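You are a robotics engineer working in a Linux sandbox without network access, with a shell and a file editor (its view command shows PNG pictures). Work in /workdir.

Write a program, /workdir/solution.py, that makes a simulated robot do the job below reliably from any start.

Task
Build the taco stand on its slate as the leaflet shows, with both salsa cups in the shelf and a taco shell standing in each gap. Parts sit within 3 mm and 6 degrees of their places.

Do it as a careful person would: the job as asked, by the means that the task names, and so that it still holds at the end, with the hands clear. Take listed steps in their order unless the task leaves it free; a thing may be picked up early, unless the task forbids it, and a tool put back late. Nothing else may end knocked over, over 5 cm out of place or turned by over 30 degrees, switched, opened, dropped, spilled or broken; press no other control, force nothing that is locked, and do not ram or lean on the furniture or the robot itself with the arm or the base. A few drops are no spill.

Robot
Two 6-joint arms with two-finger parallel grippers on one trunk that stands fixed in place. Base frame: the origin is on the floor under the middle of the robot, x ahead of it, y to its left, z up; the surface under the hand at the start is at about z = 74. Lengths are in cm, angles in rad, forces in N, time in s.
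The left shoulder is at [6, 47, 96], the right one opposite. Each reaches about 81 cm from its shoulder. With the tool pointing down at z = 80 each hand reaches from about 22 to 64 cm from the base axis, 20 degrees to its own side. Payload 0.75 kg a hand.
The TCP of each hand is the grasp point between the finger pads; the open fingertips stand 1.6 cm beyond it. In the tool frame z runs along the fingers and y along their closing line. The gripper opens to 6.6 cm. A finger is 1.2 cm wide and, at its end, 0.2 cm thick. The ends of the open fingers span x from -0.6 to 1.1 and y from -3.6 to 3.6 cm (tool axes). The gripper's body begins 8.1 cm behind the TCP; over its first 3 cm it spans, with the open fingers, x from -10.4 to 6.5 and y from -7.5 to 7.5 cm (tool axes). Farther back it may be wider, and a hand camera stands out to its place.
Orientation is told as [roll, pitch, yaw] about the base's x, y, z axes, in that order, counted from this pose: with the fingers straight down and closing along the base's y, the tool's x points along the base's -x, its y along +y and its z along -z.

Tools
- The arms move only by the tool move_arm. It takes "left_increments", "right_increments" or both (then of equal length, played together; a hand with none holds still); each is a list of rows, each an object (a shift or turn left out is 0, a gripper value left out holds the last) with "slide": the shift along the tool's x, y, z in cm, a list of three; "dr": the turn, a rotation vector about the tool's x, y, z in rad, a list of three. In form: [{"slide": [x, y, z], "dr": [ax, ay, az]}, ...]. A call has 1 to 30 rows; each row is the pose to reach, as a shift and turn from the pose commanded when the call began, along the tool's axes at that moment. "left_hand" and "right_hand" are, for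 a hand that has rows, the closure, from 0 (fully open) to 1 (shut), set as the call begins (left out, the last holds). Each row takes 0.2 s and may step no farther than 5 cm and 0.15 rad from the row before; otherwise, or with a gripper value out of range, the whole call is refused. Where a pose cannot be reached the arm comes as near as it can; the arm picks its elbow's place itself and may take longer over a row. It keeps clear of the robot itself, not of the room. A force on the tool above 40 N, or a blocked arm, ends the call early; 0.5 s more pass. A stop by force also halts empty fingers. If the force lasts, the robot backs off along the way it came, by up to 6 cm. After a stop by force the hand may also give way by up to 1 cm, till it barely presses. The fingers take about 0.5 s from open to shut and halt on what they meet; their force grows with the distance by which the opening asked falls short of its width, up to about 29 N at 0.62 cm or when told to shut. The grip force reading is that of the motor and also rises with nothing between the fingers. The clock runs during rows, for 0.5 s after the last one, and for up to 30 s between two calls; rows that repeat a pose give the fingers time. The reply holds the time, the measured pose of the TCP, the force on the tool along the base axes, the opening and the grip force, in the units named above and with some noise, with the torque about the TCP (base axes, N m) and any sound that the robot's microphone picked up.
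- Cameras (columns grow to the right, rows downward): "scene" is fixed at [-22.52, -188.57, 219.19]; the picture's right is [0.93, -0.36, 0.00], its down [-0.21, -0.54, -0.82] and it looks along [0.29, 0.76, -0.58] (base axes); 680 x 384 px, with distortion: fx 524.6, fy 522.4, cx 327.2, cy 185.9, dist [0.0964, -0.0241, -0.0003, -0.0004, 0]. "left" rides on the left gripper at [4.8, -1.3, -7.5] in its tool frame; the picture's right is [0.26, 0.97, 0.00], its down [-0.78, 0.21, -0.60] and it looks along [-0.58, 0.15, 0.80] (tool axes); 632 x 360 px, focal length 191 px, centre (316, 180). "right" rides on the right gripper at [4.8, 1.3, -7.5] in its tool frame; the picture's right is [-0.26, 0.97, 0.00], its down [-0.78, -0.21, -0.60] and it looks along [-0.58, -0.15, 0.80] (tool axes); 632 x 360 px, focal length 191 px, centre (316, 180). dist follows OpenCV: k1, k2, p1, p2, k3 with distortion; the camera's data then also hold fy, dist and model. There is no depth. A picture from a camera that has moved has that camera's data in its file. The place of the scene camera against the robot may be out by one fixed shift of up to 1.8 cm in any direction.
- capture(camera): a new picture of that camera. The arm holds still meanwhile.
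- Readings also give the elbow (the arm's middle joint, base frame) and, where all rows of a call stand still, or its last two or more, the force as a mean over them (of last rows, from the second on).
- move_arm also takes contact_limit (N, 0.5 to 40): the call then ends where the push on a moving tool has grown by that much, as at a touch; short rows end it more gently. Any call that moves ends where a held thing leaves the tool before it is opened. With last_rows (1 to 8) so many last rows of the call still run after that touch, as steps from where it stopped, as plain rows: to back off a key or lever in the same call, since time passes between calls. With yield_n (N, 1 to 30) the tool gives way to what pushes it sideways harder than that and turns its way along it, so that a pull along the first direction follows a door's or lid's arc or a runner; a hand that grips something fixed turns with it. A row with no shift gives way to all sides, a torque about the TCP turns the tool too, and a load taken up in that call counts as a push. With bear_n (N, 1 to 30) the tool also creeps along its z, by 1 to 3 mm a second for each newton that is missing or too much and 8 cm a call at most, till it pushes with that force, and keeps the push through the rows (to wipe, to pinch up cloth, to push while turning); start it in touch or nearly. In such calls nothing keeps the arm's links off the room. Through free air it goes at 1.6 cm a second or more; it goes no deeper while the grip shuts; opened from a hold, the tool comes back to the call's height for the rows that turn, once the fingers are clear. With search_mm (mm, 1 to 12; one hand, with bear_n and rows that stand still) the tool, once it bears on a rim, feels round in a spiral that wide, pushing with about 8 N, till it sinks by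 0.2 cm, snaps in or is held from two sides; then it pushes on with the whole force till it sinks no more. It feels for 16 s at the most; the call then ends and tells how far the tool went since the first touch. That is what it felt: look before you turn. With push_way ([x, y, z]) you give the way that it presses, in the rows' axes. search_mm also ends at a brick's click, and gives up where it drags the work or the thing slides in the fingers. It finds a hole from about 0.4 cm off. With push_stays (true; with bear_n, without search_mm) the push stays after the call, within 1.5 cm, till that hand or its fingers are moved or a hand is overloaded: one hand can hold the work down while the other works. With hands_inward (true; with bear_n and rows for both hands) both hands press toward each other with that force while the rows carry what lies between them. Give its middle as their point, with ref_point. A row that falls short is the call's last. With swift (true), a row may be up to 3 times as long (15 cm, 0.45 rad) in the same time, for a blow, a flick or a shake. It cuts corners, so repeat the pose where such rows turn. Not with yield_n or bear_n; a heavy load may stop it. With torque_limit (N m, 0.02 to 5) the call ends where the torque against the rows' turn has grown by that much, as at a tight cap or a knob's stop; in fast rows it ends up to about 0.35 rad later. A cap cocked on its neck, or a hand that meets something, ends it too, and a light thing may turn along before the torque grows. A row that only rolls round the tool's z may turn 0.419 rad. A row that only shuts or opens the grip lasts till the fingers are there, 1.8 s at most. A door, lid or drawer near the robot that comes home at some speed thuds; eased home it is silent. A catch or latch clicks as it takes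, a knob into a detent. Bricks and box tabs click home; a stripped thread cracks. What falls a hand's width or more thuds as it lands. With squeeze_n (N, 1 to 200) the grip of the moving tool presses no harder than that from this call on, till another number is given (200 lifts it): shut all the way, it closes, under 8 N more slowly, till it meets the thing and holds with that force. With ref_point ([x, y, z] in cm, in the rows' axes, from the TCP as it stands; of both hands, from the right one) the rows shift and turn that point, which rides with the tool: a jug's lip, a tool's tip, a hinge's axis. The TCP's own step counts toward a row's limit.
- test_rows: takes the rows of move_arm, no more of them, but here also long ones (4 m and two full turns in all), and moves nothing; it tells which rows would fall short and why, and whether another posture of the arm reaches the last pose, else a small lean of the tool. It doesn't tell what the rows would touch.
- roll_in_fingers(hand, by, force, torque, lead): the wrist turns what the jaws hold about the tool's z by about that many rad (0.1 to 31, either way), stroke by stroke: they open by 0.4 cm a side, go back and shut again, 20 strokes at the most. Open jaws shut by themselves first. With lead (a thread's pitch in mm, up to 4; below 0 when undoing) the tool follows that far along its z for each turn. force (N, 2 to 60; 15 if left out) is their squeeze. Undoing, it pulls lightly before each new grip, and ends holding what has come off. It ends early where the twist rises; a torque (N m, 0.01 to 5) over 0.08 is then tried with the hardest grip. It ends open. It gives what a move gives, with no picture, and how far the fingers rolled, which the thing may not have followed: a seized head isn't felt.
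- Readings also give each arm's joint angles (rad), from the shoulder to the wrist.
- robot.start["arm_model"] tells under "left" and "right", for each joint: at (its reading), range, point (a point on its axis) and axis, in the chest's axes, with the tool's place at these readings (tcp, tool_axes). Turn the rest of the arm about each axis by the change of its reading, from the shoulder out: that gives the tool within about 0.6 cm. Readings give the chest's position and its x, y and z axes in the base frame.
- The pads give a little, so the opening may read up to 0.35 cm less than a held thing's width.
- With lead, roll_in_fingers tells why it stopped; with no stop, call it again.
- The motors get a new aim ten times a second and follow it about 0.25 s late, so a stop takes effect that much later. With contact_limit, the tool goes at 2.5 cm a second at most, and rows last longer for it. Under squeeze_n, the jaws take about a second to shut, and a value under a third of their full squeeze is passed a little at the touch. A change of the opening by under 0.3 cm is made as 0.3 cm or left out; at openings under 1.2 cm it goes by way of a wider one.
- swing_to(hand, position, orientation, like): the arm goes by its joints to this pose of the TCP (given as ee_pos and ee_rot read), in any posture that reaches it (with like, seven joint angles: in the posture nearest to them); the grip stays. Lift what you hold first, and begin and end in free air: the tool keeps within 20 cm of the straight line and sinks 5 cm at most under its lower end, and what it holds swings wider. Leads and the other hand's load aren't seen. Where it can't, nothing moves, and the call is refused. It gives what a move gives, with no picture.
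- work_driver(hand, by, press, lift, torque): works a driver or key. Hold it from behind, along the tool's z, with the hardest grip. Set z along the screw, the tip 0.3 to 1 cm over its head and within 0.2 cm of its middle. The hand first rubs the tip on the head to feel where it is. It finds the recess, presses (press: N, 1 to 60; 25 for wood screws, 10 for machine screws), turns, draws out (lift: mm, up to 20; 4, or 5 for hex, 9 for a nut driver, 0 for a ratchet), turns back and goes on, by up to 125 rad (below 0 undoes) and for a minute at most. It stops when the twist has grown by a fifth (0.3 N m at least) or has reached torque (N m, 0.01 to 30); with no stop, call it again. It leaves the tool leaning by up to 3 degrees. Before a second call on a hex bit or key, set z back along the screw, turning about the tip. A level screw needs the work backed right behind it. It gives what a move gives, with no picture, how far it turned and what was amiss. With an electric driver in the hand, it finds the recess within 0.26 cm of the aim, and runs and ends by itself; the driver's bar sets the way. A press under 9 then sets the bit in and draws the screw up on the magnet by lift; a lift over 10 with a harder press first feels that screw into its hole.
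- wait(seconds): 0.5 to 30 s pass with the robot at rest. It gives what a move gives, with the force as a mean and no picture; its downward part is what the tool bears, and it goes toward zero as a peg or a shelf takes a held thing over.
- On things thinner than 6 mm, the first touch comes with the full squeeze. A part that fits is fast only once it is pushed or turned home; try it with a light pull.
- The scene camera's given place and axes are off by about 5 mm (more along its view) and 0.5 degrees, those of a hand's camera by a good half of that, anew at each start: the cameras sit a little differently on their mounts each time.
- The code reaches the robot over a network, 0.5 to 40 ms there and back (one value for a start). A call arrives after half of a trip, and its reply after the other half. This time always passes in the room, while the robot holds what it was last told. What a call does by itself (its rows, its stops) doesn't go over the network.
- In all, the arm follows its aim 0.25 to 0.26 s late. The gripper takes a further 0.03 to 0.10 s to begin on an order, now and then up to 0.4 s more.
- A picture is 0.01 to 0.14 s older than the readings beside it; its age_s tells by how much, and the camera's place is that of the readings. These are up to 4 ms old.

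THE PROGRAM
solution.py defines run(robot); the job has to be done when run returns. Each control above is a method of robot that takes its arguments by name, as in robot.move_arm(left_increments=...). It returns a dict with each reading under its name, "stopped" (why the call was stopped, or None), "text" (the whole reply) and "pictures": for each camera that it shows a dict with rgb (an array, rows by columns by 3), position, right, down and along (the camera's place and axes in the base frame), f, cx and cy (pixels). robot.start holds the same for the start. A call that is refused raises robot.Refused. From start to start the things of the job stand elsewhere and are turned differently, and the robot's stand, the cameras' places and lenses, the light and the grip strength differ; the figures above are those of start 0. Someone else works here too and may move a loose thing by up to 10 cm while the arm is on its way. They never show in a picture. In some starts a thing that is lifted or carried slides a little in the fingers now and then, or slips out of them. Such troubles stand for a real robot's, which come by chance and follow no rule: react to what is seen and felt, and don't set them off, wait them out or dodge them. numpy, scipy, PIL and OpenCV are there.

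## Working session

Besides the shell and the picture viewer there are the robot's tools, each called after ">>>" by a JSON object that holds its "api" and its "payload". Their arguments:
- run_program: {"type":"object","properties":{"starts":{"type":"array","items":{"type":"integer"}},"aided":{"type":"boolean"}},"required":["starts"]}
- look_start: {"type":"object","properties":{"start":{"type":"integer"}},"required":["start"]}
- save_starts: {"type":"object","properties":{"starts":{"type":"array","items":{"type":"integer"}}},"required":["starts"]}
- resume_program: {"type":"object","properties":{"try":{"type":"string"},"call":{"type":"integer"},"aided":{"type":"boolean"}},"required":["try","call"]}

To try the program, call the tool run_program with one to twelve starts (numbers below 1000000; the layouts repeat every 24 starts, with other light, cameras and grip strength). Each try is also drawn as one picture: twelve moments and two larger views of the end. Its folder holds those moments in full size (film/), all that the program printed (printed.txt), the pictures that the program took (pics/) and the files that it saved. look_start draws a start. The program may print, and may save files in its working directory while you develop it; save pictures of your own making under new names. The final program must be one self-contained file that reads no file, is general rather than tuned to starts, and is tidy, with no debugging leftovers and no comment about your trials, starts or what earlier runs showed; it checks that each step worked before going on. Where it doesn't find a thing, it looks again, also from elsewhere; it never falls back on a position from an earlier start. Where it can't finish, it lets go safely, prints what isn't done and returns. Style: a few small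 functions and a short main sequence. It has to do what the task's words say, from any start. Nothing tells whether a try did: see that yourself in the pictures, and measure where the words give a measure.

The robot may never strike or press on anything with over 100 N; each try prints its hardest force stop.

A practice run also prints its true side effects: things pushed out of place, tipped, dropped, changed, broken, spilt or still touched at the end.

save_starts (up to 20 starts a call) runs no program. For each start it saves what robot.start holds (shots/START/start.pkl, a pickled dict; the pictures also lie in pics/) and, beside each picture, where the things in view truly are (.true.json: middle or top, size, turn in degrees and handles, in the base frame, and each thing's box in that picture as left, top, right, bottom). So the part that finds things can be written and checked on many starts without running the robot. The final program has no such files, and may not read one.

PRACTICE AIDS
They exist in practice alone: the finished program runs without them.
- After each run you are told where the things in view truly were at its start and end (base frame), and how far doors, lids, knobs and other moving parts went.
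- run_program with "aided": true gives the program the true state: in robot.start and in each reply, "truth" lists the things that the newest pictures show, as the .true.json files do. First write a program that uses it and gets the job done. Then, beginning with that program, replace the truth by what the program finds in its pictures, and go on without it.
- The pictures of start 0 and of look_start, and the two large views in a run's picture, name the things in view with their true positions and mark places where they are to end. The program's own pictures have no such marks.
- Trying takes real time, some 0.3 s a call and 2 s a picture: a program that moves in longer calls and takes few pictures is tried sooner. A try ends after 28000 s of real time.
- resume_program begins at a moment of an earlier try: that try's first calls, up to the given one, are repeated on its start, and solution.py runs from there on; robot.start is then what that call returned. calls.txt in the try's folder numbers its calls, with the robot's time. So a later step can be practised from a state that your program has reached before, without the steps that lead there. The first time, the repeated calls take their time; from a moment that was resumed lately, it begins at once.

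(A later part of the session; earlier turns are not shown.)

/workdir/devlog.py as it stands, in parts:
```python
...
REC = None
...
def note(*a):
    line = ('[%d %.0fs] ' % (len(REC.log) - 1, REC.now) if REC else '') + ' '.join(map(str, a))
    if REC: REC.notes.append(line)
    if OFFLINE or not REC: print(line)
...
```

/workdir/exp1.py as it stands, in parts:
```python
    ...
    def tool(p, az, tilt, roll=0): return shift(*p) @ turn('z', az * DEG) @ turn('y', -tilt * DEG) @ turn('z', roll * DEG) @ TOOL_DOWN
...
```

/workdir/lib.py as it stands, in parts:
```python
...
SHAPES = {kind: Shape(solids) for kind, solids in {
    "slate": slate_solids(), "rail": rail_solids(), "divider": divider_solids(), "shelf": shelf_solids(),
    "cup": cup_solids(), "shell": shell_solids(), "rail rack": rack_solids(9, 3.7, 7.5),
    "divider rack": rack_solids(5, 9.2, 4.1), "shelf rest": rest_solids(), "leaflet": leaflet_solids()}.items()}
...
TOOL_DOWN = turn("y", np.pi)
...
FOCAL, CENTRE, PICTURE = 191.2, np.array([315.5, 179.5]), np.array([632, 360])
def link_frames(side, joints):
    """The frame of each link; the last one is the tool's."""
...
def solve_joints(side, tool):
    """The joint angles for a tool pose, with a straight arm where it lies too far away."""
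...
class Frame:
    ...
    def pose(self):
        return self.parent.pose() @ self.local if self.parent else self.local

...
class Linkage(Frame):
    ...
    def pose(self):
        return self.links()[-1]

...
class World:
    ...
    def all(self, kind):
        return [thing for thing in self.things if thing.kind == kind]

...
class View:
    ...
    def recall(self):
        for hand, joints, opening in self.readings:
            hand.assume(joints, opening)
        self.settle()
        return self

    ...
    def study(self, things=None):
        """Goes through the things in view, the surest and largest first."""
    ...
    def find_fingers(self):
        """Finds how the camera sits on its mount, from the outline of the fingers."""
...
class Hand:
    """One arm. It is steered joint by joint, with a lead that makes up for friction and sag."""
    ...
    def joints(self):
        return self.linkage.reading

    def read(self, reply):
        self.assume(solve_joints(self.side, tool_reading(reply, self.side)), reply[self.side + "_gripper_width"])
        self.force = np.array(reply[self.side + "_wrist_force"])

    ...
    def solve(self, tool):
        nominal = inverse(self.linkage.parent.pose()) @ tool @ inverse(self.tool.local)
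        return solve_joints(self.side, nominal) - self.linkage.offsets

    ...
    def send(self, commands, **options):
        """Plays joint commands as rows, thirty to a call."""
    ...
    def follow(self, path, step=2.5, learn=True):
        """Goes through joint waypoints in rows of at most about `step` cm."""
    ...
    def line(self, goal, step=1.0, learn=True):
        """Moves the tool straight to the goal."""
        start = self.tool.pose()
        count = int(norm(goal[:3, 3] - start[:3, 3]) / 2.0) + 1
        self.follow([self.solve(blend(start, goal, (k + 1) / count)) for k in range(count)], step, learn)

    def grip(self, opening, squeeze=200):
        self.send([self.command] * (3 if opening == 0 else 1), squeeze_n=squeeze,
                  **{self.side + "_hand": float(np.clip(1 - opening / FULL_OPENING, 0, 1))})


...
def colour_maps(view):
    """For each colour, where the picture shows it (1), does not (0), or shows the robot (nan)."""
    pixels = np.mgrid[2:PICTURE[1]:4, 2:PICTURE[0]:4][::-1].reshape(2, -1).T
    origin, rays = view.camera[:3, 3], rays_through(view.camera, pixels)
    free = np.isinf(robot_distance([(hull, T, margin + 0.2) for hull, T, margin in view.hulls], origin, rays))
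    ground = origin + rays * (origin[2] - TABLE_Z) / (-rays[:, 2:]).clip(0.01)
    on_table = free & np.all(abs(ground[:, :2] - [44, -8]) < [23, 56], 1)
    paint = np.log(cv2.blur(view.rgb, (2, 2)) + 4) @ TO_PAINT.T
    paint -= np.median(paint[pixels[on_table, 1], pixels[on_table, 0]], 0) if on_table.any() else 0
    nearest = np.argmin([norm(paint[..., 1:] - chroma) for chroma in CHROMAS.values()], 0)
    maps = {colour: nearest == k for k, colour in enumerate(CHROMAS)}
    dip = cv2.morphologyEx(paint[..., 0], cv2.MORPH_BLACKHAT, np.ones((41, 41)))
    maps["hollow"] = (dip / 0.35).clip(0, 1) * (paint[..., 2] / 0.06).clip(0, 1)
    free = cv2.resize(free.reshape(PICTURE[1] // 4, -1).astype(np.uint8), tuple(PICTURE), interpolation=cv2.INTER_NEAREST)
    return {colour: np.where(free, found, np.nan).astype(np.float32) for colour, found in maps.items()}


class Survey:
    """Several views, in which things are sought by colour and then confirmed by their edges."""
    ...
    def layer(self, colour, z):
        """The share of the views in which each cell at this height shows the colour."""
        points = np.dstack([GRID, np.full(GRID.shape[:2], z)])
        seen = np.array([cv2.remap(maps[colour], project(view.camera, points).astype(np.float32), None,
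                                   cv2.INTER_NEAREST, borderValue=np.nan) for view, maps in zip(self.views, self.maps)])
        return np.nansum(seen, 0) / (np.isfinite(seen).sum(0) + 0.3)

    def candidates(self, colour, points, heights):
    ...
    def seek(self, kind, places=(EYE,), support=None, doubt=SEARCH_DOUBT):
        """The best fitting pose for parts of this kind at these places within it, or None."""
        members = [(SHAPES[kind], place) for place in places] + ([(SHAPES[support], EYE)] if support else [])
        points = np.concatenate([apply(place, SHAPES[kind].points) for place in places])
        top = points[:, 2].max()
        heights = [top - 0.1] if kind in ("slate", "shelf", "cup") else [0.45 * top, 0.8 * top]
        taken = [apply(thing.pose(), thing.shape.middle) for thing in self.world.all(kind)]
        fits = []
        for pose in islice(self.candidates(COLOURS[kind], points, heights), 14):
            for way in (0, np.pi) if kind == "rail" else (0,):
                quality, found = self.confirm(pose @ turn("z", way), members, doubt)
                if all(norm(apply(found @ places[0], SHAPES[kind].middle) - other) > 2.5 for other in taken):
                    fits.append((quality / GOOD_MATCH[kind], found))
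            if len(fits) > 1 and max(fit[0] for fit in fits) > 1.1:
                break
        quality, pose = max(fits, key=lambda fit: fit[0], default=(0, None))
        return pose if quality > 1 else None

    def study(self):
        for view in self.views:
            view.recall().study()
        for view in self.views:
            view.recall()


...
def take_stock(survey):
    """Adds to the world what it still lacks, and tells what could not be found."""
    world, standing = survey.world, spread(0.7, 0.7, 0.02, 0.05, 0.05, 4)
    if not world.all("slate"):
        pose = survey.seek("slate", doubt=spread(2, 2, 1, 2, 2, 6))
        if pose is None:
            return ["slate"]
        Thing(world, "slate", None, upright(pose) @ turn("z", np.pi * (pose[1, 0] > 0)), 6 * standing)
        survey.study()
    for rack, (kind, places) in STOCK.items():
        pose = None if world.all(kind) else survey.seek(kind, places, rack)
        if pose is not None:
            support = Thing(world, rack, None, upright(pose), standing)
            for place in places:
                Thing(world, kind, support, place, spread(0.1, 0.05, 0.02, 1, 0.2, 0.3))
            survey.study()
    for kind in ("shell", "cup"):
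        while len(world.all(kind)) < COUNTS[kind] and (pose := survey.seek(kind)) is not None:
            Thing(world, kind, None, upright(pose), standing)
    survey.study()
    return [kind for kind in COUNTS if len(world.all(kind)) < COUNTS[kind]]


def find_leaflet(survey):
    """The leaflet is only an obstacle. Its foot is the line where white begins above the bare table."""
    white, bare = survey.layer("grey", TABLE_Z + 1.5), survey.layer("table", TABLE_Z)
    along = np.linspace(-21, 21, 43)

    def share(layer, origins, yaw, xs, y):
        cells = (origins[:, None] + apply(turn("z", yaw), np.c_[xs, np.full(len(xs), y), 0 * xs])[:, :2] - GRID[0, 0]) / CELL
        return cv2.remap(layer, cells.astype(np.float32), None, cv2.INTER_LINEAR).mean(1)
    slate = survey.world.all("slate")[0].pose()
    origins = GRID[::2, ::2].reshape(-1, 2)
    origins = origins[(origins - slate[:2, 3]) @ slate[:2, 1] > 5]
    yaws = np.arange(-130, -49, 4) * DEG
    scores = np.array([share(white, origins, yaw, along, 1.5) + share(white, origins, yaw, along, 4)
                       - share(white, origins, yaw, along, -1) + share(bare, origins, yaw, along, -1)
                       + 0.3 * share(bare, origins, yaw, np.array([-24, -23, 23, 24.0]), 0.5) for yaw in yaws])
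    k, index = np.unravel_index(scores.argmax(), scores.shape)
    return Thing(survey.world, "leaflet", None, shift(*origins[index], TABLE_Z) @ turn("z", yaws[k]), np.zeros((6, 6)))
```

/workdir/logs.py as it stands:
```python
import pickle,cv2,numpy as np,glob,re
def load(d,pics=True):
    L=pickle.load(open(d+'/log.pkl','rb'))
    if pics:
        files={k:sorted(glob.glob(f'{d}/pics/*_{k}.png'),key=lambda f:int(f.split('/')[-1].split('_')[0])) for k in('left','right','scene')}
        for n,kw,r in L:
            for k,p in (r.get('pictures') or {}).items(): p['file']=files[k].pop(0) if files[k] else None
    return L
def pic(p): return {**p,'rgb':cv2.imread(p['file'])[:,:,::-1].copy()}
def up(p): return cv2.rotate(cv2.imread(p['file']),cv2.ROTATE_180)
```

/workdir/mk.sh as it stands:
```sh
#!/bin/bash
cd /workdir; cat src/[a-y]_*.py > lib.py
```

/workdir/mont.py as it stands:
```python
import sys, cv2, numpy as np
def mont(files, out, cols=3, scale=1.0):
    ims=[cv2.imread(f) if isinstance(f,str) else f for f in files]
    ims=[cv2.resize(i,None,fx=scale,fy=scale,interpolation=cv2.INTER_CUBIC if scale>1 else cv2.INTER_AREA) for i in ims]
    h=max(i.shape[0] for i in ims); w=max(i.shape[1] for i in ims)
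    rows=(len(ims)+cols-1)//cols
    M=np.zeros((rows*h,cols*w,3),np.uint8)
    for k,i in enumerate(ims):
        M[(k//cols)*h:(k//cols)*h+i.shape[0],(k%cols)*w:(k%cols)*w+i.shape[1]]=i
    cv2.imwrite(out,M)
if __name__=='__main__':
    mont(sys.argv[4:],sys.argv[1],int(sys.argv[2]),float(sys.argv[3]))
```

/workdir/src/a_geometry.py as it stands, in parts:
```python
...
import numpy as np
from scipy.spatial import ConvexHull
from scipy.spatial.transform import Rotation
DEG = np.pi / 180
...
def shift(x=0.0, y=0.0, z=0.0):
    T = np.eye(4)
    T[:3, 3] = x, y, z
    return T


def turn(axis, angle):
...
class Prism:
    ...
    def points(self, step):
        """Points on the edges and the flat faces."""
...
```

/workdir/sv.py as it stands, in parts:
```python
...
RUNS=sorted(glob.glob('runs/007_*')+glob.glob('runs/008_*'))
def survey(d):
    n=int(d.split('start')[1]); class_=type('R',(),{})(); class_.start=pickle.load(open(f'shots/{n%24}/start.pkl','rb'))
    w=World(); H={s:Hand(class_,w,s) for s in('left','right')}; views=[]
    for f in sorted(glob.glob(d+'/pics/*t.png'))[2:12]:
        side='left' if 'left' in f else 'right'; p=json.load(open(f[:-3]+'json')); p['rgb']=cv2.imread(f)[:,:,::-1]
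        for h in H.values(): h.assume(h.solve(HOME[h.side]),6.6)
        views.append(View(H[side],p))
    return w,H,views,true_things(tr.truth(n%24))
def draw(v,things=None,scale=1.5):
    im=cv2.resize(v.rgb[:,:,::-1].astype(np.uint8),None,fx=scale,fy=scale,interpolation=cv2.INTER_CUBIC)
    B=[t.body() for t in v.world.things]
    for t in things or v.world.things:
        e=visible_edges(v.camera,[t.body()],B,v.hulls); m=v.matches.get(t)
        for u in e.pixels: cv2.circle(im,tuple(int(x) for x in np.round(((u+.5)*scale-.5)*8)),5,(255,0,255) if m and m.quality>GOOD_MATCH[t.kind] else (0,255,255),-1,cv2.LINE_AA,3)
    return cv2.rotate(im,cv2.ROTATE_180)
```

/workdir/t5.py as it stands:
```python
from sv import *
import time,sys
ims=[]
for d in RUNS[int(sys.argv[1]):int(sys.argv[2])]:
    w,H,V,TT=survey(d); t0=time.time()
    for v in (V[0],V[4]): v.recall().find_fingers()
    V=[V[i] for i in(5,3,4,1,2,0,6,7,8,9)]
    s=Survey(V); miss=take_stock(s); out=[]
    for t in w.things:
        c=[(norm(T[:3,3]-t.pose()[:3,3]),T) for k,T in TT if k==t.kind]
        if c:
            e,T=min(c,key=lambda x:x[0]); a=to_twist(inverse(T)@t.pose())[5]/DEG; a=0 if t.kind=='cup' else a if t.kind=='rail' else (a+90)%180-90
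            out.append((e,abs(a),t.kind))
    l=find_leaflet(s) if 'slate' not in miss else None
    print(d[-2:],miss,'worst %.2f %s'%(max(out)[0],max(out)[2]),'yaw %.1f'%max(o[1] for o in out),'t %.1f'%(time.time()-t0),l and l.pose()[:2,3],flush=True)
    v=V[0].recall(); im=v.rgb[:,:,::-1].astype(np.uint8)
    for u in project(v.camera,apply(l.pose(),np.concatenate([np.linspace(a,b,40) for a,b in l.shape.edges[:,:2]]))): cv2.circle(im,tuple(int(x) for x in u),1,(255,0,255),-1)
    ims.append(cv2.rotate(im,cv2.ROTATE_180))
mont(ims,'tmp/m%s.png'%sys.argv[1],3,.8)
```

View /workdir/tmp/m9.png

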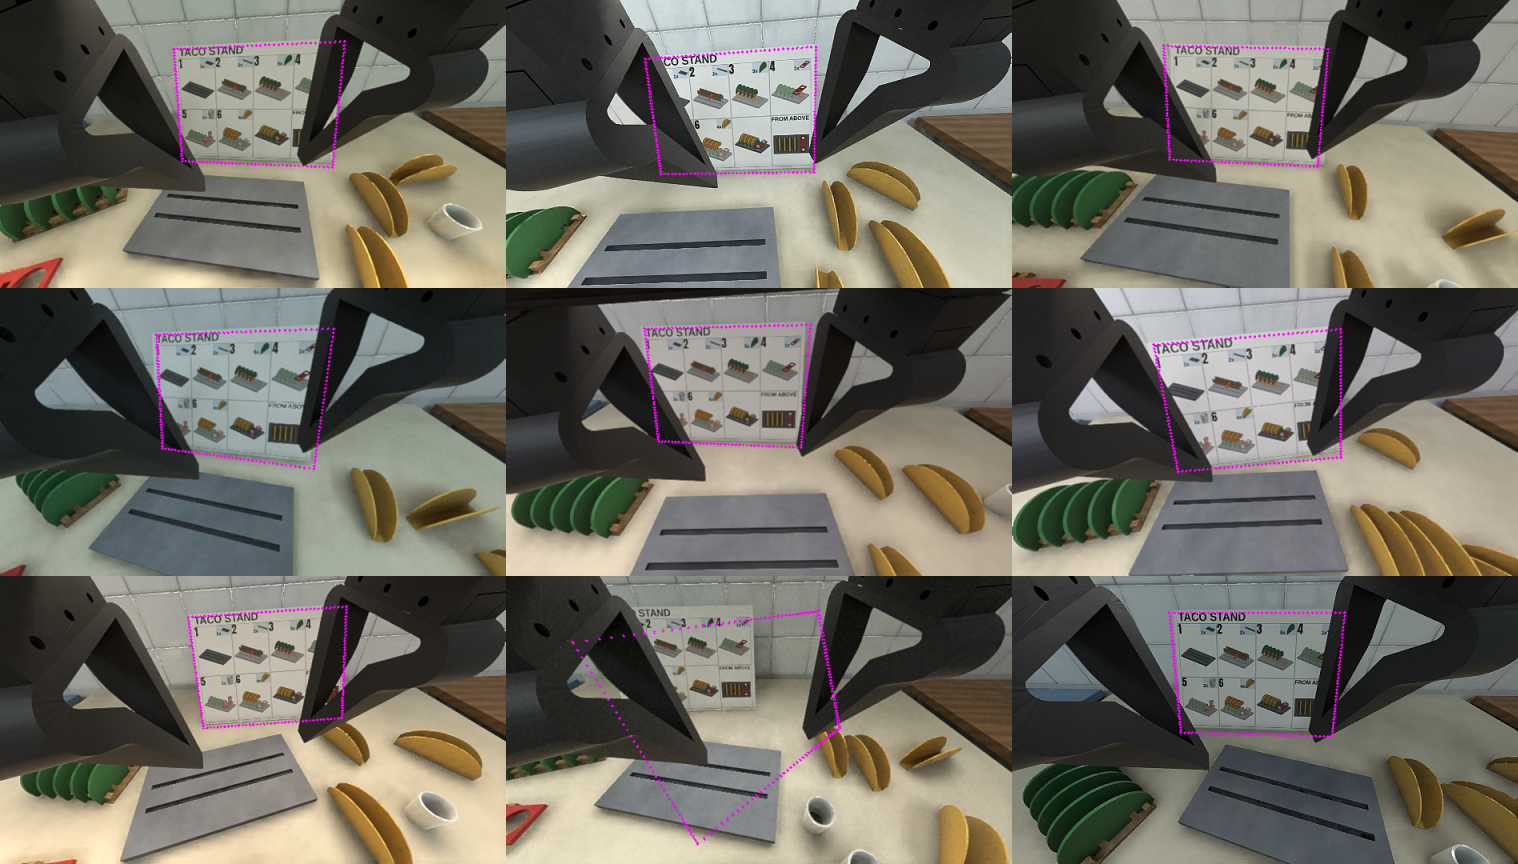

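```bash
cd /workdir && export OMP_NUM_THREADS=1; cat > t6.py <<'EOF'
from sv import *
import lib
oc=Survey.confirm
def c(s,pose,m,d):
    r=oc(s,pose,m,d)
    if m[0][0] is SHAPES[K]: print(K,pose[:2,3],'%.2f'%r[0],r[1][:2,3])
    return r
Survey.confirm=c
ims=[]
for d,K,ii in((RUNS[12],'cup',(4,9)),(RUNS[8],'rail',(0,4))):
    w,H,V0,TT=survey(d)
    for v in (V0[0],V0[4]): v.recall().find_fingers()
    V=[V0[i] for i in(5,3,4,1,2,0,6,7,8,9)]
    s=Survey(V); take_stock(s); print([T[:2,3] for k,T in TT if k==K])
    ims+=[draw(V0[i].recall().study(),scale=1.2) for i in ii]
mont(ims,'tmp/m.png',2)
EOF
python t6.py
```

```text
cup [71.5 -8. ] 0.34 [70.99 -8.46]
cup [70.   1.5] 0.28 [69.43  0.98]
cup [71.5 -8. ] 0.28 [70.75 -8.25]
cup [70.   1.5] 0.28 [69.43  0.98]
cup [36. 31.] 0.19 [36.6  29.88]
cup [72. 12.] 0.28 [71.3  11.64]
cup [37.5 29. ] 0.06 [36.9  30.25]
cup [ 26.5 -35. ] 0.71 [ 26.6  -34.73]
[array([ 26. , -34.8]), array([ 25. , -42.8])]
rail [ 39. -67.] 0.15 [ 39.53 -65.13]
rail [ 39. -67.] 0.15 [ 39.36 -65.13]
rail [ 69.5 -67.5] 0.14 [ 69.49 -66.12]
rail [ 69.5 -67.5] 0.14 [ 69.61 -66.16]
rail [ 67.  -67.5] 0.13 [ 66.72 -67.36]
rail [ 67.  -67.5] 0.15 [ 68.03 -66.98]
rail [ 36.5 -67. ] 0.14 [ 36.4 -67.4]
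rail [ 36.5 -67. ] 0.14 [ 36.83 -67.32]
rail [ 53.  -67.5] 0.14 [ 53.7  -67.69]
rail [ 53.  -67.5] 0.15 [ 53.56 -67.66]
rail [ 55.5 -67.5] 0.15 [ 56.6  -67.88]
rail [ 55.5 -67.5] 0.15 [ 56.54 -67.88]
rail [ 49.  -67.5] 0.11 [ 48.61 -67.88]
rail [ 49.  -67.5] 0.14 [ 49.56 -67.58]
rail [ 60.  -67.5] 0.13 [ 60.46 -67.33]
rail [ 60.  -67.5] 0.13 [ 60.41 -65.96]
rail [ 64.5 -67.5] 0.15 [ 64.48 -67.95]
rail [ 64.5 -67.5] 0.13 [ 65.07 -67.04]
rail [ 72.  -67.5] 0.13 [ 72.57 -66.22]
rail [ 72.  -67.5] 0.13 [ 71.5  -66.96]
rail [ 42.5 -67. ] 0.16 [ 42.82 -65.19]
rail [ 42.5 -67. ] 0.15 [ 43.01 -65.16]
rail [ 46.5 -67. ] 0.15 [ 46.72 -65.26]
rail [ 46.5 -67. ] 0.16 [ 46.61 -65.24]
rail [ 34. -67.] 0.17 [ 33.56 -65.07]
rail [ 34. -67.] 0.14 [ 34.63 -67.59]
rail [ 74.5 -67.5] 0.14 [ 74.25 -66.22]
rail [ 74.5 -67.5] 0.11 [ 75.35 -66.24]
[array([23.6,  0.3]), array([27.8, -0.3])]
```

View /workdir/tmp/m.png

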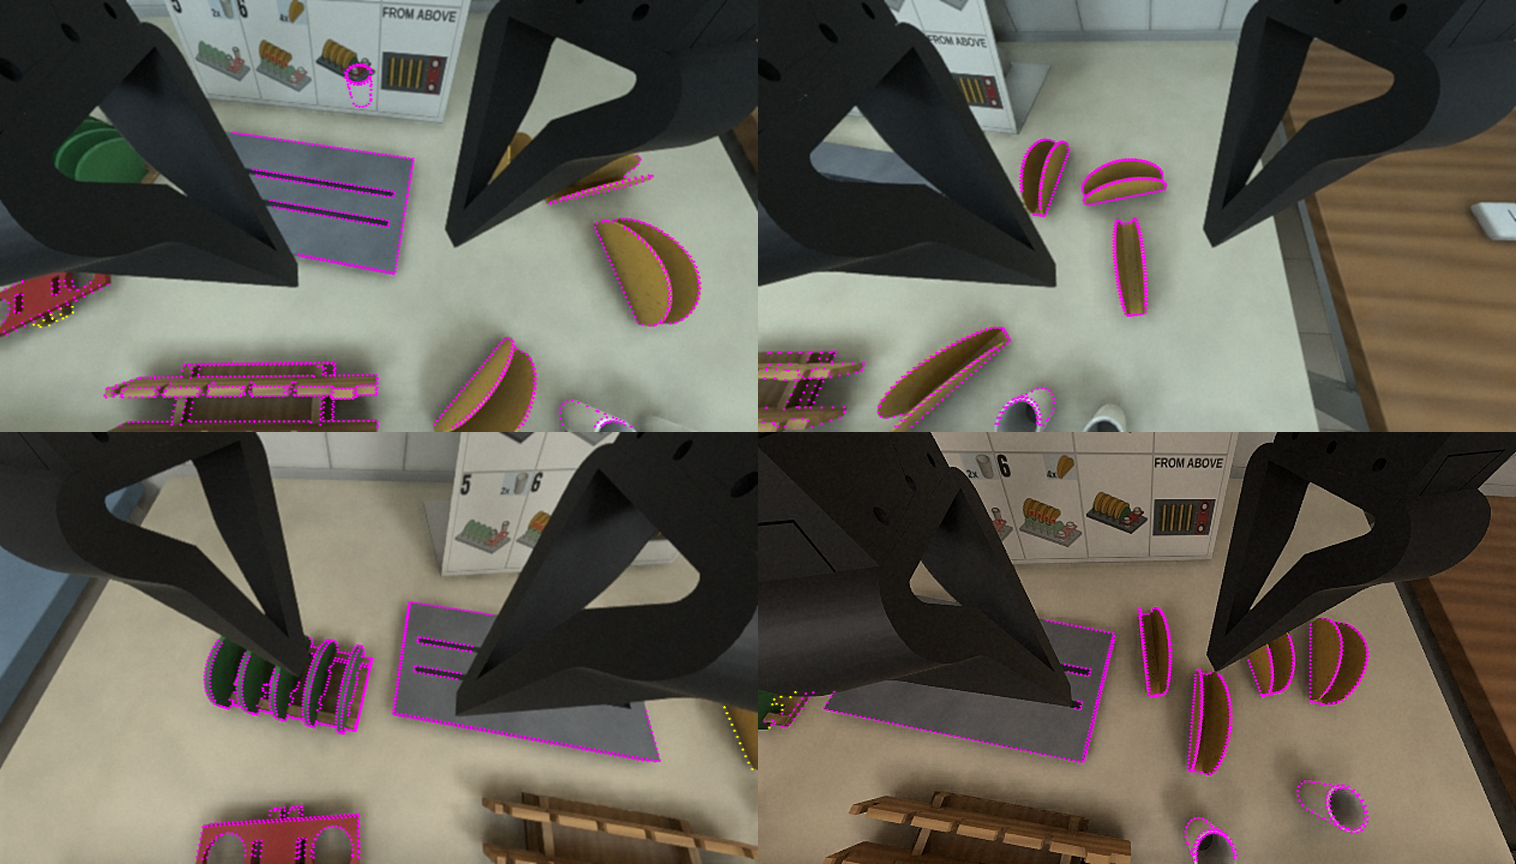

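```bash
cd /workdir && export OMP_NUM_THREADS=1; python lag.py | tail -12 | grep -v '^    '; python - <<'EOF'
s=open('/workdir/src/f_find.py').read()
s=s.replace('''    maps["hollow"] = (dip / 0.35).clip(0, 1) * (paint[..., 2] / 0.06).clip(0, 1)
    free = cv2.resize(free.reshape(PICTURE[1] // 4, -1).astype(np.uint8), tuple(PICTURE), interpolation=cv2.INTER_NEAREST)
''','''    maps["hollow"] = (dip / 0.35).clip(0, 1) * (paint[..., 2] / 0.04).clip(0, 1)
    free, inside = (mask.reshape(PICTURE[1] // 4, -1).repeat(4, 0).repeat(4, 1) for mask in (free, ground[:, 1] > -68))
    maps["wood"] &= inside
''')
s=s.replace('''        """The share of the views in which each cell at this height shows the colour."""''','''        """The share of the views in which each cell at this height shows the colour, unless a known thing is there."""''')
s=s.replace('''        return np.nansum(seen, 0) / (np.isfinite(seen).sum(0) + 0.3)
''','''        known = np.concatenate([np.zeros((1, 3))] + [thing.points() for thing in self.world.things])
        vacant = np.isinf(cKDTree(known).query(points, distance_upper_bound=1.8 if colour == "hollow" else 0.6)[0])
        return vacant * np.nansum(seen, 0) / (np.isfinite(seen).sum(0) + 0.3)
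''')
s=s.replace('''        survey.study()
    for rack''','''        survey.study()
        find_leaflet(survey)
    for rack''')
s=s.replace("max(fit[0] for fit in fits) > 1.1","max(fit[0] for fit in fits) > 1.25").replace("if quality > 1 else","if quality > 1.05 else")
s=s.replace("slate[:2, 1] > 5]","slate[:2, 1] > 8]")
open('/workdir/src/f_find.py','w').write(s)
s=open('/workdir/src/a_geometry.py').read()
s=s.replace("import ConvexHull","import ConvexHull, cKDTree")
open('/workdir/src/a_geometry.py','w').write(s)
s=open('/workdir/t5.py').read()
s=s.replace("l=find_leaflet(s) if 'slate' not in miss else None","l=w.all('leaflet')[0]")
open('/workdir/t5.py','w').write(s)
EOF
./mk.sh; (python t5.py 0 9 > tmp/a.txt 2>&1 &  python t5.py 9 18 > tmp/b.txt 2>&1; wait); cat tmp/a.txt tmp/b.txt
cat > exp2.py <<'EOF'


def run(robot):
    world = World(); L, R = Hand(robot, world, "left"), Hand(robot, world, "right")
    L.follow([L.solve(shift(34, 36, 102) @ turn("y", -0.3) @ TOOL_DOWN)], 4)
    R.follow([R.solve(shift(48, -8, 90) @ turn("y", -0.6) @ TOOL_DOWN)], 4)
    scale = np.array([0.3, 1.5, 1, 1, 1, 1]) * DEG
    q0, c0 = R.joints.copy(), R.command.copy()
    for d in [0.1] * 8 + [-0.15] * 14 + [0.15] * 12 + [-0.8, -0.8, -0.05, -0.05, -0.05, 1.5, 0.05, 0.05, 0, 0]:
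        R.send([R.command + d * scale] * 2)
        note('step', (R.command - c0) / DEG, (R.joints - q0) / DEG, R.force)
    for k in range(3):
        R.read(robot.wait(seconds=5)); note('wait', (R.joints - q0) / DEG)
    c = [t for t in REC.truth if t['name'] == 'slate base'][0]['centre']
    R.grip(0)
    T = shift(c[0] - 4, c[1] - 8, 82) @ turn("y", -0.6) @ TOOL_DOWN
    R.follow([R.solve(T)], 3)
    R.line(shift(z=-3) @ T); c0 = link_frames('right', R.command)[-1]
    for k in list(range(1, 14)) + list(range(12, 3, -1)):
        R.send([solve_joints('right', shift(z=-0.4 * k) @ c0)] * 2)
        note('press', '%.1f' % (0.4 * k), R.tool.pose()[:3, 3], R.force, (R.command - R.joints) / DEG)
    R.line(T)
EOF
./build.sh lib.py exp2.py devlog.py
```

```text
0 120 [0.02 0.14 0.   0.  ] rms 0.14498056173109972 within arm 0.13898125585447224 g range 0.0 0.0
1 114 [ 0.13  0.56 -0.18  0.08] rms 0.23389092382236756 within arm 0.20463761156954954 g range 2.6597270061015674 8.628492079612473
2 123 [-0.25  1.01  0.07 -0.19] rms 0.3803050865198974 within arm 0.3568027500499195 g range 2.309936529300373 3.8675440298504205
3 111 [-0.08  0.11 -1.13  0.04] rms 0.27252837702235755 within arm 0.22912018421851102 g range -0.45276186488666964 0.40516805260056343
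4 115 [-0.07  0.25 -0.25 -0.48] rms 0.2723462622070519 within arm 0.2551330611909334 g range -0.5354292067394125 0.27958907089029356
5 120 [  0.03   0.25   0.02 -44.96] rms 0.27231940991156184 within arm 0.2565329624587524 g range -0.005250754486509489 0.004833975620627433
24 [] worst 0.95 shell yaw 0.7 t 7.0 [ 66. -10.]
25 ['shell'] worst 1.62 shell yaw 1.2 t 8.3 [74. 20.]
26 [] worst 1.14 shell yaw 0.6 t 6.6 [ 77. -21.]
27 [] worst 1.18 divider yaw 1.1 t 6.9 [ 68. -12.]
28 [] worst 0.60 shell yaw 0.5 t 6.4 [69.  5.]
29 [] worst 0.84 shell yaw 0.6 t 7.6 [60.  6.]
30 ['shell'] worst 0.94 shell yaw 0.7 t 6.8 [70.  0.]
31 [] worst 0.86 shell yaw 1.0 t 7.5 [68.  7.]
32 [] worst 1.12 divider yaw 179.2 t 9.9 [64. -7.]
33 ['shell'] worst 0.79 shell yaw 0.7 t 7.2 [70. -9.]
34 [] worst 1.49 shell yaw 1.0 t 6.5 [67. -2.]
35 [] worst 0.92 shell yaw 1.0 t 6.2 [70. -3.]
37 [] worst 62.07 cup yaw 0.9 t 6.6 [67. -2.]
40 [] worst 0.67 cup yaw 0.5 t 7.1 [70.  0.]
42 [] worst 0.93 shell yaw 0.7 t 7.2 [66. -8.]
43 [] worst 1.02 divider yaw 1.4 t 6.7 [ 75. -16.]
46 [] worst 0.46 divider yaw 0.4 t 6.4 [82.  9.]
47 ['shell'] worst 0.54 shell yaw 0.6 t 7.9 [70. -8.]
```

>>> {"api": "run_program", "payload": {"starts": [48,52,55], "aided": true}}

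```text
start 48: the program ran to its end; ended at 77 s after 61 calls; force stops 1, the hardest at 40 N; side effects: none; picture: runs/009_start48/film.png
truly, at the start (base frame, cm): slate base middle [48.6, -4.7, 74.8], turned 76.0 degrees; slotted rail middle [27.8, -11.5, 76.7], turned -91.0 degrees; slotted rail middle [32.0, -11.5, 76.7], turned -91.0 degrees; green divider middle [60.9, 33.8, 78.0], turned -19.0 degrees; green divider middle [59.6, 30.2, 78.0], turned -19.0 degrees; green divider middle [58.4, 26.6, 78.0], turned -19.0 degrees; green divider middle [57.1, 23.0, 78.0], turned -19.0 degrees; green divider middle [55.9, 19.4, 78.0], turned -19.0 degrees; red cup shelf middle [26.5, 20.4, 75.6], turned 9.0 degrees; salsa cup middle [26.9, -34.2, 76.5], turned -31.0 degrees; salsa cup middle [34.7, -34.8, 76.5], turned -85.0 degrees; taco shell middle [49.3, -27.2, 77.1], turned -82.0 degrees; taco shell middle [56.3, -53.8, 77.1], turned -54.0 degrees; taco shell middle [45.3, -38.4, 77.1], turned 83.0 degrees; taco shell middle [40.2, -56.5, 77.1], turned 24.0 degrees; rail rack middle [29.9, -11.5, 74.8], turned -1.0 degrees
truly, at the end (base frame, cm): slate base middle [48.6, -4.7, 74.8], turned 76.0 degrees; slotted rail middle [27.8, -11.5, 76.7], turned -91.0 degrees; slotted rail middle [32.0, -11.5, 76.7], turned -91.0 degrees; green divider middle [60.9, 33.8, 78.0], turned -19.0 degrees; green divider middle [59.6, 30.2, 78.0], turned -19.0 degrees; green divider middle [58.4, 26.6, 78.0], turned -19.0 degrees; green divider middle [57.1, 23.0, 78.0], turned -19.0 degrees; green divider middle [55.9, 19.4, 78.0], turned -19.0 degrees; red cup shelf middle [26.5, 20.4, 75.6], turned 9.0 degrees; salsa cup middle [26.9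, -34.2, 76.5], turned -31.0 degrees; salsa cup middle [34.7, -34.8, 76.5], turned -85.0 degrees; taco shell middle [49.3, -27.2, 77.1], turned -82.0 degrees; taco shell middle [56.3, -53.8, 77.1], turned -54.0 degrees; taco shell middle [45.3, -38.4, 77.1], turned 83.0 degrees; taco shell middle [40.2, -56.5, 77.1], turned 24.0 degrees; rail rack middle [29.9, -11.5, 74.8], turned -1.0 degrees
raceback (most recent call last):
  File "solution.py", line 970, in run
    try: _run(REC)
         ~~~~^^^^^
  File "solution.py", line 936, in run
    R.send([solve_joints('right', shift(z=-0.4 * k) @ c0)] * 2)
    ~~~~~~^^^^^^^^^^^^^^^^^^^^^^^^^^^^^^^^^^^^^^^^^^^^^^^^^^^^^
  File "solution.py", line 730, in send
    raise Trouble(f"the {self.side} arm was stopped: {reply['stopped']}")
<run_path>.Trouble: the right arm was stopped: stopped in row 2 (right hand): the force on the tool passed its limit at 40 N (the readings are from after the stop); the commanded pose is now the measured one

calls 62 wall 93 sim 77

start 52: the program ran to its end; ended at 90 s after 75 calls; force stops 0; side effects: none; picture: runs/009_start52/film.png
truly, at the start (base frame, cm): slate base middle [50.5, -4.0, 74.8], turned -91.0 degrees; slotted rail middle [28.5, 1.1, 76.7], turned -111.0 degrees; slotted rail middle [32.4, -0.4, 76.7], turned -111.0 degrees; green divider middle [51.9, 32.0, 78.0], turned 21.0 degrees; green divider middle [53.3, 28.5, 78.0], turned 21.0 degrees; green divider middle [54.7, 24.9, 78.0], turned 21.0 degrees; green divider middle [56.0, 21.4, 78.0], turned 21.0 degrees; green divider middle [57.4, 17.9, 78.0], turned 21.0 degrees; red cup shelf middle [40.1, 30.0, 75.6], turned -11.0 degrees; salsa cup middle [39.2, -37.0, 76.5], turned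 82.0 degrees; salsa cup middle [28.9, -26.7, 76.5], turned -46.0 degrees; taco shell middle [45.7, -24.6, 77.1], turned 87.0 degrees; taco shell middle [68.1, -32.1, 77.1], turned -112.0 degrees; taco shell middle [37.7, -56.6, 77.1], turned -156.0 degrees; taco shell middle [55.1, -44.8, 77.1], turned 125.0 degrees; rail rack middle [30.4, 0.4, 74.8], turned -21.0 degrees
truly, at the end (base frame, cm): slate base middle [50.4, -4.0, 74.8], turned -91.0 degrees; slotted rail middle [28.5, 1.1, 76.7], turned -111.0 degrees; slotted rail middle [32.4, -0.4, 76.7], turned -111.0 degrees; green divider middle [51.9, 32.0, 78.0], turned 21.0 degrees; green divider middle [53.3, 28.5, 78.0], turned 21.0 degrees; green divider middle [54.7, 24.9, 78.0], turned 21.0 degrees; green divider middle [56.0, 21.4, 78.0], turned 21.0 degrees; green divider middle [57.4, 17.9, 78.0], turned 21.0 degrees; red cup shelf middle [40.1, 30.0, 75.6], turned -11.0 degrees; salsa cup middle [39.2, -37.0, 76.5], turned 82.0 degrees; salsa cup middle [28.9, -26.7, 76.5], turned -46.0 degrees; taco shell middle [45.7, -24.6, 77.1], turned 87.0 degrees; taco shell middle [68.1, -32.1, 77.1], turned -112.0 degrees; taco shell middle [37.7, -56.6, 77.1], turned -156.0 degrees; taco shell middle [55.1, -44.8, 77.1], turned 125.0 degrees; rail rack middle [30.4, 0.4, 74.8], turned -21.0 degrees
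calls 76 wall 112 sim 90

start 55: the program ran to its end; ended at 89 s after 75 calls; force stops 0; side effects: none; picture: runs/009_start55/film.png
truly, at the start (base frame, cm): slate base middle [50.1, -3.0, 74.8], turned -89.0 degrees; slotted rail middle [28.2, -9.0, 76.7], turned -87.0 degrees; slotted rail middle [32.4, -8.8, 76.7], turned -87.0 degrees; green divider middle [46.7, 32.8, 78.0], turned 0.0 degrees; green divider middle [46.7, 29.0, 78.0], turned 0.0 degrees; green divider middle [46.7, 25.2, 78.0], turned 0.0 degrees; green divider middle [46.7, 21.4, 78.0], turned 0.0 degrees; green divider middle [46.7, 17.6, 78.0], turned 0.0 degrees; red cup shelf middle [26.9, 21.4, 75.6], turned -24.0 degrees; salsa cup middle [29.0, -30.6, 76.5], turned 131.0 degrees; salsa cup middle [29.1, -39.2, 76.5], turned -92.0 degrees; taco shell middle [46.0, -24.5, 77.1], turned -83.0 degrees; taco shell middle [63.4, -33.5, 77.1], turned 162.0 degrees; taco shell middle [65.2, -54.1, 77.1], turned -83.0 degrees; taco shell middle [46.3, -37.0, 77.1], turned -60.0 degrees; rail rack middle [30.3, -8.9, 74.8], turned 3.0 degrees
truly, at the end (base frame, cm): slate base middle [50.1, -2.9, 74.8], turned -89.0 degrees; slotted rail middle [28.2, -9.0, 76.7], turned -87.0 degrees; slotted rail middle [32.4, -8.8, 76.7], turned -87.0 degrees; green divider middle [46.7, 32.8, 78.0], turned 0.0 degrees; green divider middle [46.7, 29.0, 78.0], turned 0.0 degrees; green divider middle [46.7, 25.2, 78.0], turned 0.0 degrees; green divider middle [46.7, 21.4, 78.0], turned 0.0 degrees; green divider middle [46.7, 17.6, 78.0], turned 0.0 degrees; red cup shelf middle [26.9, 21.4, 75.6], turned -24.0 degrees; salsa cup middle [29.1, -39.2, 76.5], turned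 -92.0 degrees; taco shell middle [46.0, -24.5, 77.1], turned -83.0 degrees; taco shell middle [63.4, -33.5, 77.1], turned 162.0 degrees; taco shell middle [65.2, -54.1, 77.1], turned -83.0 degrees; taco shell middle [46.3, -37.0, 77.1], turned -60.0 degrees; rail rack middle [30.3, -8.9, 74.8], turned 3.0 degrees; shelf rest middle [26.9, 21.4, 74.6], turned -114.0 degrees
calls 76 wall 110 sim 89
```

```bash
cd /workdir && cat runs/009_start52/notes.txt | sed 's/  */ /g' | cut -c1-150; grep press runs/009_start48/notes.txt | sed 's/  */ /g'| head -12
```

```text
[3 5s] step [0.03 0.15 0.1 0.1 0.1 0.1 ] [-0.01 0.24 -0.07 -0.23 -0.31 0.21] [-2.1 -3.9 0.3]
[4 6s] step [0.06 0.3 0.2 0.2 0.2 0.2 ] [ 0.02 0.3 -0.06 -0.2 -0.34 0.25] [-1.4 -2.3 1. ]
[5 7s] step [0.09 0.45 0.3 0.3 0.3 0.3 ] [ 0.02 0.29 0.01 -0.23 -0.39 0.3 ] [1. 1.7 1.8]
[6 8s] step [0.12 0.6 0.4 0.4 0.4 0.4 ] [-0.01 0.45 0.12 -0.07 -0.36 0.29] [-0.5 -1.6 0.8]
[7 9s] step [0.15 0.75 0.5 0.5 0.5 0.5 ] [ 0.04 0.83 0.09 -0.05 0.13 0.52] [-0.8 -2.3 -0.4]
[8 10s] step [0.18 0.9 0.6 0.6 0.6 0.6 ] [ 0.07 0.86 0.37 -0.04 0.26 0.95] [1.2 0.9 1.3]
[9 11s] step [0.21 1.05 0.7 0.7 0.7 0.7 ] [ 0.08 0.97 0.47 -0.02 0.18 1.14] [-0.5 -0.5 1.1]
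[10 12s] step [0.24 1.2 0.8 0.8 0.8 0.8 ] [0.14 1.16 0.58 0.1 0.43 1.19] [-0.3 -0.7 0.2]
[11 13s] step [0.19 0.97 0.65 0.65 0.65 0.65] [0.15 1.18 0.59 0.09 0.39 1.17] [-1. -0.2 0.8]
[12 14s] step [0.15 0.75 0.5 0.5 0.5 0.5 ] [0.13 1.16 0.59 0.2 0.15 0.69] [-0.1 1.2 -0.4]
[13 15s] step [0.1 0.52 0.35 0.35 0.35 0.35] [ 0.1 1.13 0.63 0.12 -0.23 0.68] [ 0. 0.8 -0.1]
[14 16s] step [0.06 0.3 0.2 0.2 0.2 0.2 ] [ 0.06 1.16 0.36 0.12 -0.14 0.21] [-1.9 -4. -1.6]
[15 17s] step [0.01 0.07 0.05 0.05 0.05 0.05] [ 0.01 1.09 0.39 0.08 -0.33 0.08] [-2. -2. -0.5]
[16 18s] step [-0.03 -0.15 -0.1 -0.1 -0.1 -0.1 ] [-0.13 1.12 0.29 -0.29 -0.76 -0.07] [-0.1 1.2 -1.4]
[17 19s] step [-0.07 -0.38 -0.25 -0.25 -0.25 -0.25] [-0.14 1.1 0.25 -0.66 -0.71 0.14] [-0.8 -0.5 -1.4]
[18 20s] step [-0.12 -0.6 -0.4 -0.4 -0.4 -0.4 ] [-0.15 1.04 0.04 -0.69 -0.83 -0.2 ] [-0.8 -1.1 -2.3]
[19 21s] step [-0.16 -0.83 -0.55 -0.55 -0.55 -0.55] [-0.12 1.08 -0.16 -1.04 -0.98 -0.26] [ 1.4 2.3 -1. ]
[20 22s] step [-0.21 -1.05 -0.7 -0.7 -0.7 -0.7 ] [-0.14 1.01 -0.54 -0.9 -0.95 -0.57] [ 1.8 3.2 -0.6]
[21 22s] step [-0.25 -1.28 -0.85 -0.85 -0.85 -0.85] [-0.18 0.96 -0.54 -1.24 -1.15 -0.54] [ 1.9 3. -2.7]
[22 23s] step [-0.3 -1.5 -1. -1. -1. -1. ] [-0.23 0.66 -0.64 -1.28 -1.5 -0.68] [ 1.8 2.5 -2.3]
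[23 24s] step [-0.34 -1.73 -1.15 -1.15 -1.15 -1.15] [-0.26 0.64 -0.88 -1.33 -1.41 -0.7 ] [ 1. -0.6 -3.6]
[24 25s] step [-0.39 -1.95 -1.3 -1.3 -1.3 -1.3 ] [-0.31 0.36 -0.94 -1.47 -1.63 -1.13] [ 0.3 1.2 -2.4]
[25 26s] step [-0.34 -1.73 -1.15 -1.15 -1.15 -1.15] [-0.25 0.33 -0.99 -1.51 -1.75 -0.95] [ 1. 1.3 -2.7]
[26 27s] step [-0.3 -1.5 -1. -1. -1. -1. ] [-0.32 0.3 -1.05 -1.16 -1.48 -1.09] [-1.6 -1.5 -2. ]
[27 28s] step [-0.25 -1.28 -0.85 -0.85 -0.85 -0.85] [-0.29 0.19 -0.81 -1.37 -1.45 -0.5 ] [ 0.2 -0.3 -2.1]
[28 29s] step [-0.21 -1.05 -0.7 -0.7 -0.7 -0.7 ] [-0.29 0.19 -0.81 -1.2 -1.33 -0.51] [3. 4.2 0.5]
[29 30s] step [-0.16 -0.83 -0.55 -0.55 -0.55 -0.55] [-0.28 0.24 -0.75 -0.87 -1.22 -0.48] [1. 1.3 0.4]
[30 31s] step [-0.12 -0.6 -0.4 -0.4 -0.4 -0.4 ] [-0.33 0.2 -0.56 -0.82 -1.09 -0.49] [-0.8 -0.9 -0.3]
[31 32s] step [-0.07 -0.38 -0.25 -0.25 -0.25 -0.25] [-0.27 0.17 -0.25 -0.56 -1.01 -0.33] [ 1.7 3.8 -0.3]
[32 33s] step [-0.03 -0.15 -0.1 -0.1 -0.1 -0.1 ] [-0.2 0.18 -0.24 -0.61 -0.76 0.23] [1. 0.3 0.2]
[33 34s] step [0.01 0.07 0.05 0.05 0.05 0.05] [-0.19 0.17 -0.15 -0.68 -0.77 0.42] [0.7 0.6 0.9]
[34 35s] step [0.06 0.3 0.2 0.2 0.2 0.2 ] [-0.03 0.25 0.05 -0.53 -0.57 0.34] [0.1 0.6 0.9]
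[35 36s] step [0.1 0.52 0.35 0.35 0.35 0.35] [ 0.04 0.3 0.25 -0.09 -0.45 0.57] [-0.1 -0.9 1. ]
[36 37s] step [0.15 0.75 0.5 0.5 0.5 0.5 ] [-0.01 0.43 0.47 -0.01 -0.42 0.44] [0.2 1. 1.1]
[37 38s] step [-0.09 -0.45 -0.3 -0.3 -0.3 -0.3 ] [ 0. 0.43 0.18 -0.56 -0.6 0.01] [-2.1 -2.2 -0.4]
[38 38s] step [-0.33 -1.65 -1.1 -1.1 -1.1 -1.1 ] [-0.2 0.38 -0.71 -1.2 -1.04 -1.19] [-1. 0.8 -2.2]
[39 40s] step [-0.35 -1.73 -1.15 -1.15 -1.15 -1.15] [-0.26 0.43 -1.08 -1.18 -0.98 -1.4 ] [-0.3 0.1 -2.7]
[40 40s] step [-0.36 -1.8 -1.2 -1.2 -1.2 -1.2 ] [-0.4 0.23 -1.04 -1.14 -1.55 -1.28] [ 2.1 3.8 -2.2]
[41 41s] step [-0.38 -1.88 -1.25 -1.25 -1.25 -1.25] [-0.4 0.22 -1.12 -1.1 -1.49 -1.35] [ 0.7 0.7 -2.3]
[42 42s] step [0.07 0.37 0.25 0.25 0.25 0.25] [-0.09 0.25 -0.1 -0.41 -0.58 0.57] [0.4 0.7 1.8]
[43 43s] step [0.09 0.45 0.3 0.3 0.3 0.3 ] [-0.06 0.23 0.13 -0.35 -0.57 0.66] [ 0.3 -0.3 1.5]
[44 44s] step [0.1 0.52 0.35 0.35 0.35 0.35] [-0.09 0.31 0.12 -0.12 -0.51 0.53] [ 1.6 -0.5 1.4]
[45 45s] step [0.1 0.52 0.35 0.35 0.35 0.35] [-0.06 0.36 0.14 -0.21 -0.44 0.64] [-0.2 -0.5 0.6]
[46 46s] step [0.1 0.52 0.35 0.35 0.35 0.35] [-0.11 0.29 0.29 -0.07 -0.56 0.44] [0.5 0.2 1.2]
[47 52s] wait [-0.06 0.45 0.3 -0.07 -0.35 0.47]
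[48 57s] wait [-0.02 0.55 0.35 -0.07 -0.29 0.53]
[49 63s] wait [-0.02 0.63 0.42 -0.02 -0.32 0.46]
[53 68s] press 0.4 [ 46.52 -12.06 78.69] [-3.2 -3.9 2. ] [ 0.15 -0.18 -0.14 -0.63 -0.38 0.42]
[54 69s] press 0.8 [ 46.52 -12.04 78.25] [-3.4 -2.9 1.5] [ 0.2 -0.23 -0.09 -0.85 -0.26 0.68]
[55 70s] press 1.2 [ 46.54 -12.01 77.97] [-2.2 -3.8 2.2] [ 0.19 -0.12 0.01 -1.1 -0.4 0.88]
[56 71s] press 1.6 [ 46.54 -11.96 77.56] [-3. -2.6 2.3] [ 0.13 -0.18 0.03 -0.87 -0.37 0.78]
[57 72s] press 2.0 [ 46.63 -11.9 77.53] [-3.1 -3.9 5.7] [ 0.15 0.25 -0.03 -0.79 -0.36 0.78]
[58 73s] press 2.4 [ 46.75 -11.81 77.53] [-6.1 -5.8 10. ] [ 0.14 0.61 0.1 -0.88 -0.57 0.98]
[59 74s] press 2.8 [ 46.84 -11.74 77.52] [-7.1 -6.4 14.3] [ 0.12 1.05 0. -0.56 -0.6 0.8 ]
[60 75s] press 3.2 [ 46.96 -11.59 77.52] [-8.6 -7.3 17.8] [ 0.06 1.36 0.25 -0.74 -0.87 1.06]
[61 76s] press 3.6 [ 47.14 -11.44 77.49] [-9. -9.5 21.1] [ 0.05 1.6 0.51 -0.63 -1.03 1.1 ]
[62 77s] press 4.0 [ 47.27 -11.29 77.5 ] [-8.5 -6.5 21.8] [ 0.02 1.98 0.52 -0.26 -1. 0.66]
[63 78s] press 4.4 [ 47.61 -11.34 77.1 ] [ 1. -3.3 15.6] [ 0.38 1.88 0.51 0.72 -0.37 0.23]
[64 79s] press 4.8 [ 47.64 -11.33 77.08] [ -7.6 -10.9 25.7] [ 0.36 2.35 0.49 0.21 -0.7 0.52]
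[65 80s] press 5.2 [ 47.65 -11.33 77.06] [-14. -14.8 30.3] [ 0.34 2.86 0.34 -0.08 -0.95 0.73]
[66 80s] press 4.8 [ 47.65 -11.33 77.07] [-12.2 -13.1 28.3] [ 0.3 2.28 0.56 0.41 -0.89 0.12]
[67 82s] press 4.4 [ 47.65 -11.33 77.08] [ -7.5 -10.9 24.7] [ 0.34 1.73 0.79 0.51 -0.7 0.1 ]
[68 82s] press 4.0 [ 47.64 -11.33 77.09] [-2.4 -6. 19.2] [ 0.4 1.25 0.84 0.89 -0.27 0.05]
[69 83s] press 3.6 [ 47.62 -11.33 77.1 ] [ 2.6 -1.2 12.9] [ 0.41 0.7 1.11 0.81 -0.21 0.14]
[70 84s] press 3.2 [ 47.61 -11.34 77.11] [9.1 3.5 7.2] [ 0.41 0.17 1.23 1.21 -0.03 -0.15]
[71 85s] press 2.8 [ 47.58 -11.35 77.13] [13.3 6.2 3.9] [ 0.47 -0.28 1.29 1.29 0.31 -0.24]
[72 86s] press 2.4 [ 47.47 -11.48 77.15] [11.4 6.5 3.7] [ 0.52 -0.61 1.21 1.05 0.43 -0.37]
[73 87s] press 2.0 [ 47.45 -11.63 77.22] [11.9 6.3 2. ] [ 0.59 -0.99 1.26 0.99 0.34 -0.32]
[74 88s] press 1.6 [ 47.33 -11.87 77.4 ] [9.7 5.2 1.8] [ 0.65 -1.08 1.07 0.55 0.11 0.08]
[53 69s] press 0.4 [ 44.49 -12.91 78.45] [-1.1 0.1 1.8] [ 0.09 -0.05 -0.03 0.39 -0.68 -0.4 ]
[54 70s] press 0.8 [ 44.49 -12.9 78.1 ] [-1.3 -1.9 2. ] [ 0.1 0.03 -0.06 0.33 -0.64 -0.23]
[55 71s] press 1.2 [ 44.46 -12.9 77.63] [-1.2 -1.2 1.6] [ 0.03 -0.08 -0.02 0.38 -0.75 -0.35]
[56 72s] press 1.6 [ 44.45 -12.93 77.26] [-1.4 -1.6 1.5] [ 0.08 0.04 -0.18 0.46 -0.59 -0.41]
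[57 73s] press 2.0 [ 44.44 -12.88 77.06] [-6.3 -5.8 6.8] [ 0.01 0.25 -0.08 0.01 -0.87 -0.03]
[58 74s] press 2.4 [ 44.46 -12.78 77.02] [-9.2 -6.4 13.9] [-0.05 0.71 -0.17 -0.02 -0.91 0.09]
[59 75s] press 2.8 [ 44.5 -12.74 77. ] [-13.6 -10.3 18. ] [ 0.01 1.25 -0.3 -0.4 -0.88 0.75]
[60 76s] press 3.2 [ 44.52 -12.71 76.99] [-18.9 -13. 24. ] [-0.06 1.73 -0.34 -0.73 -1.22 0.7 ]
```

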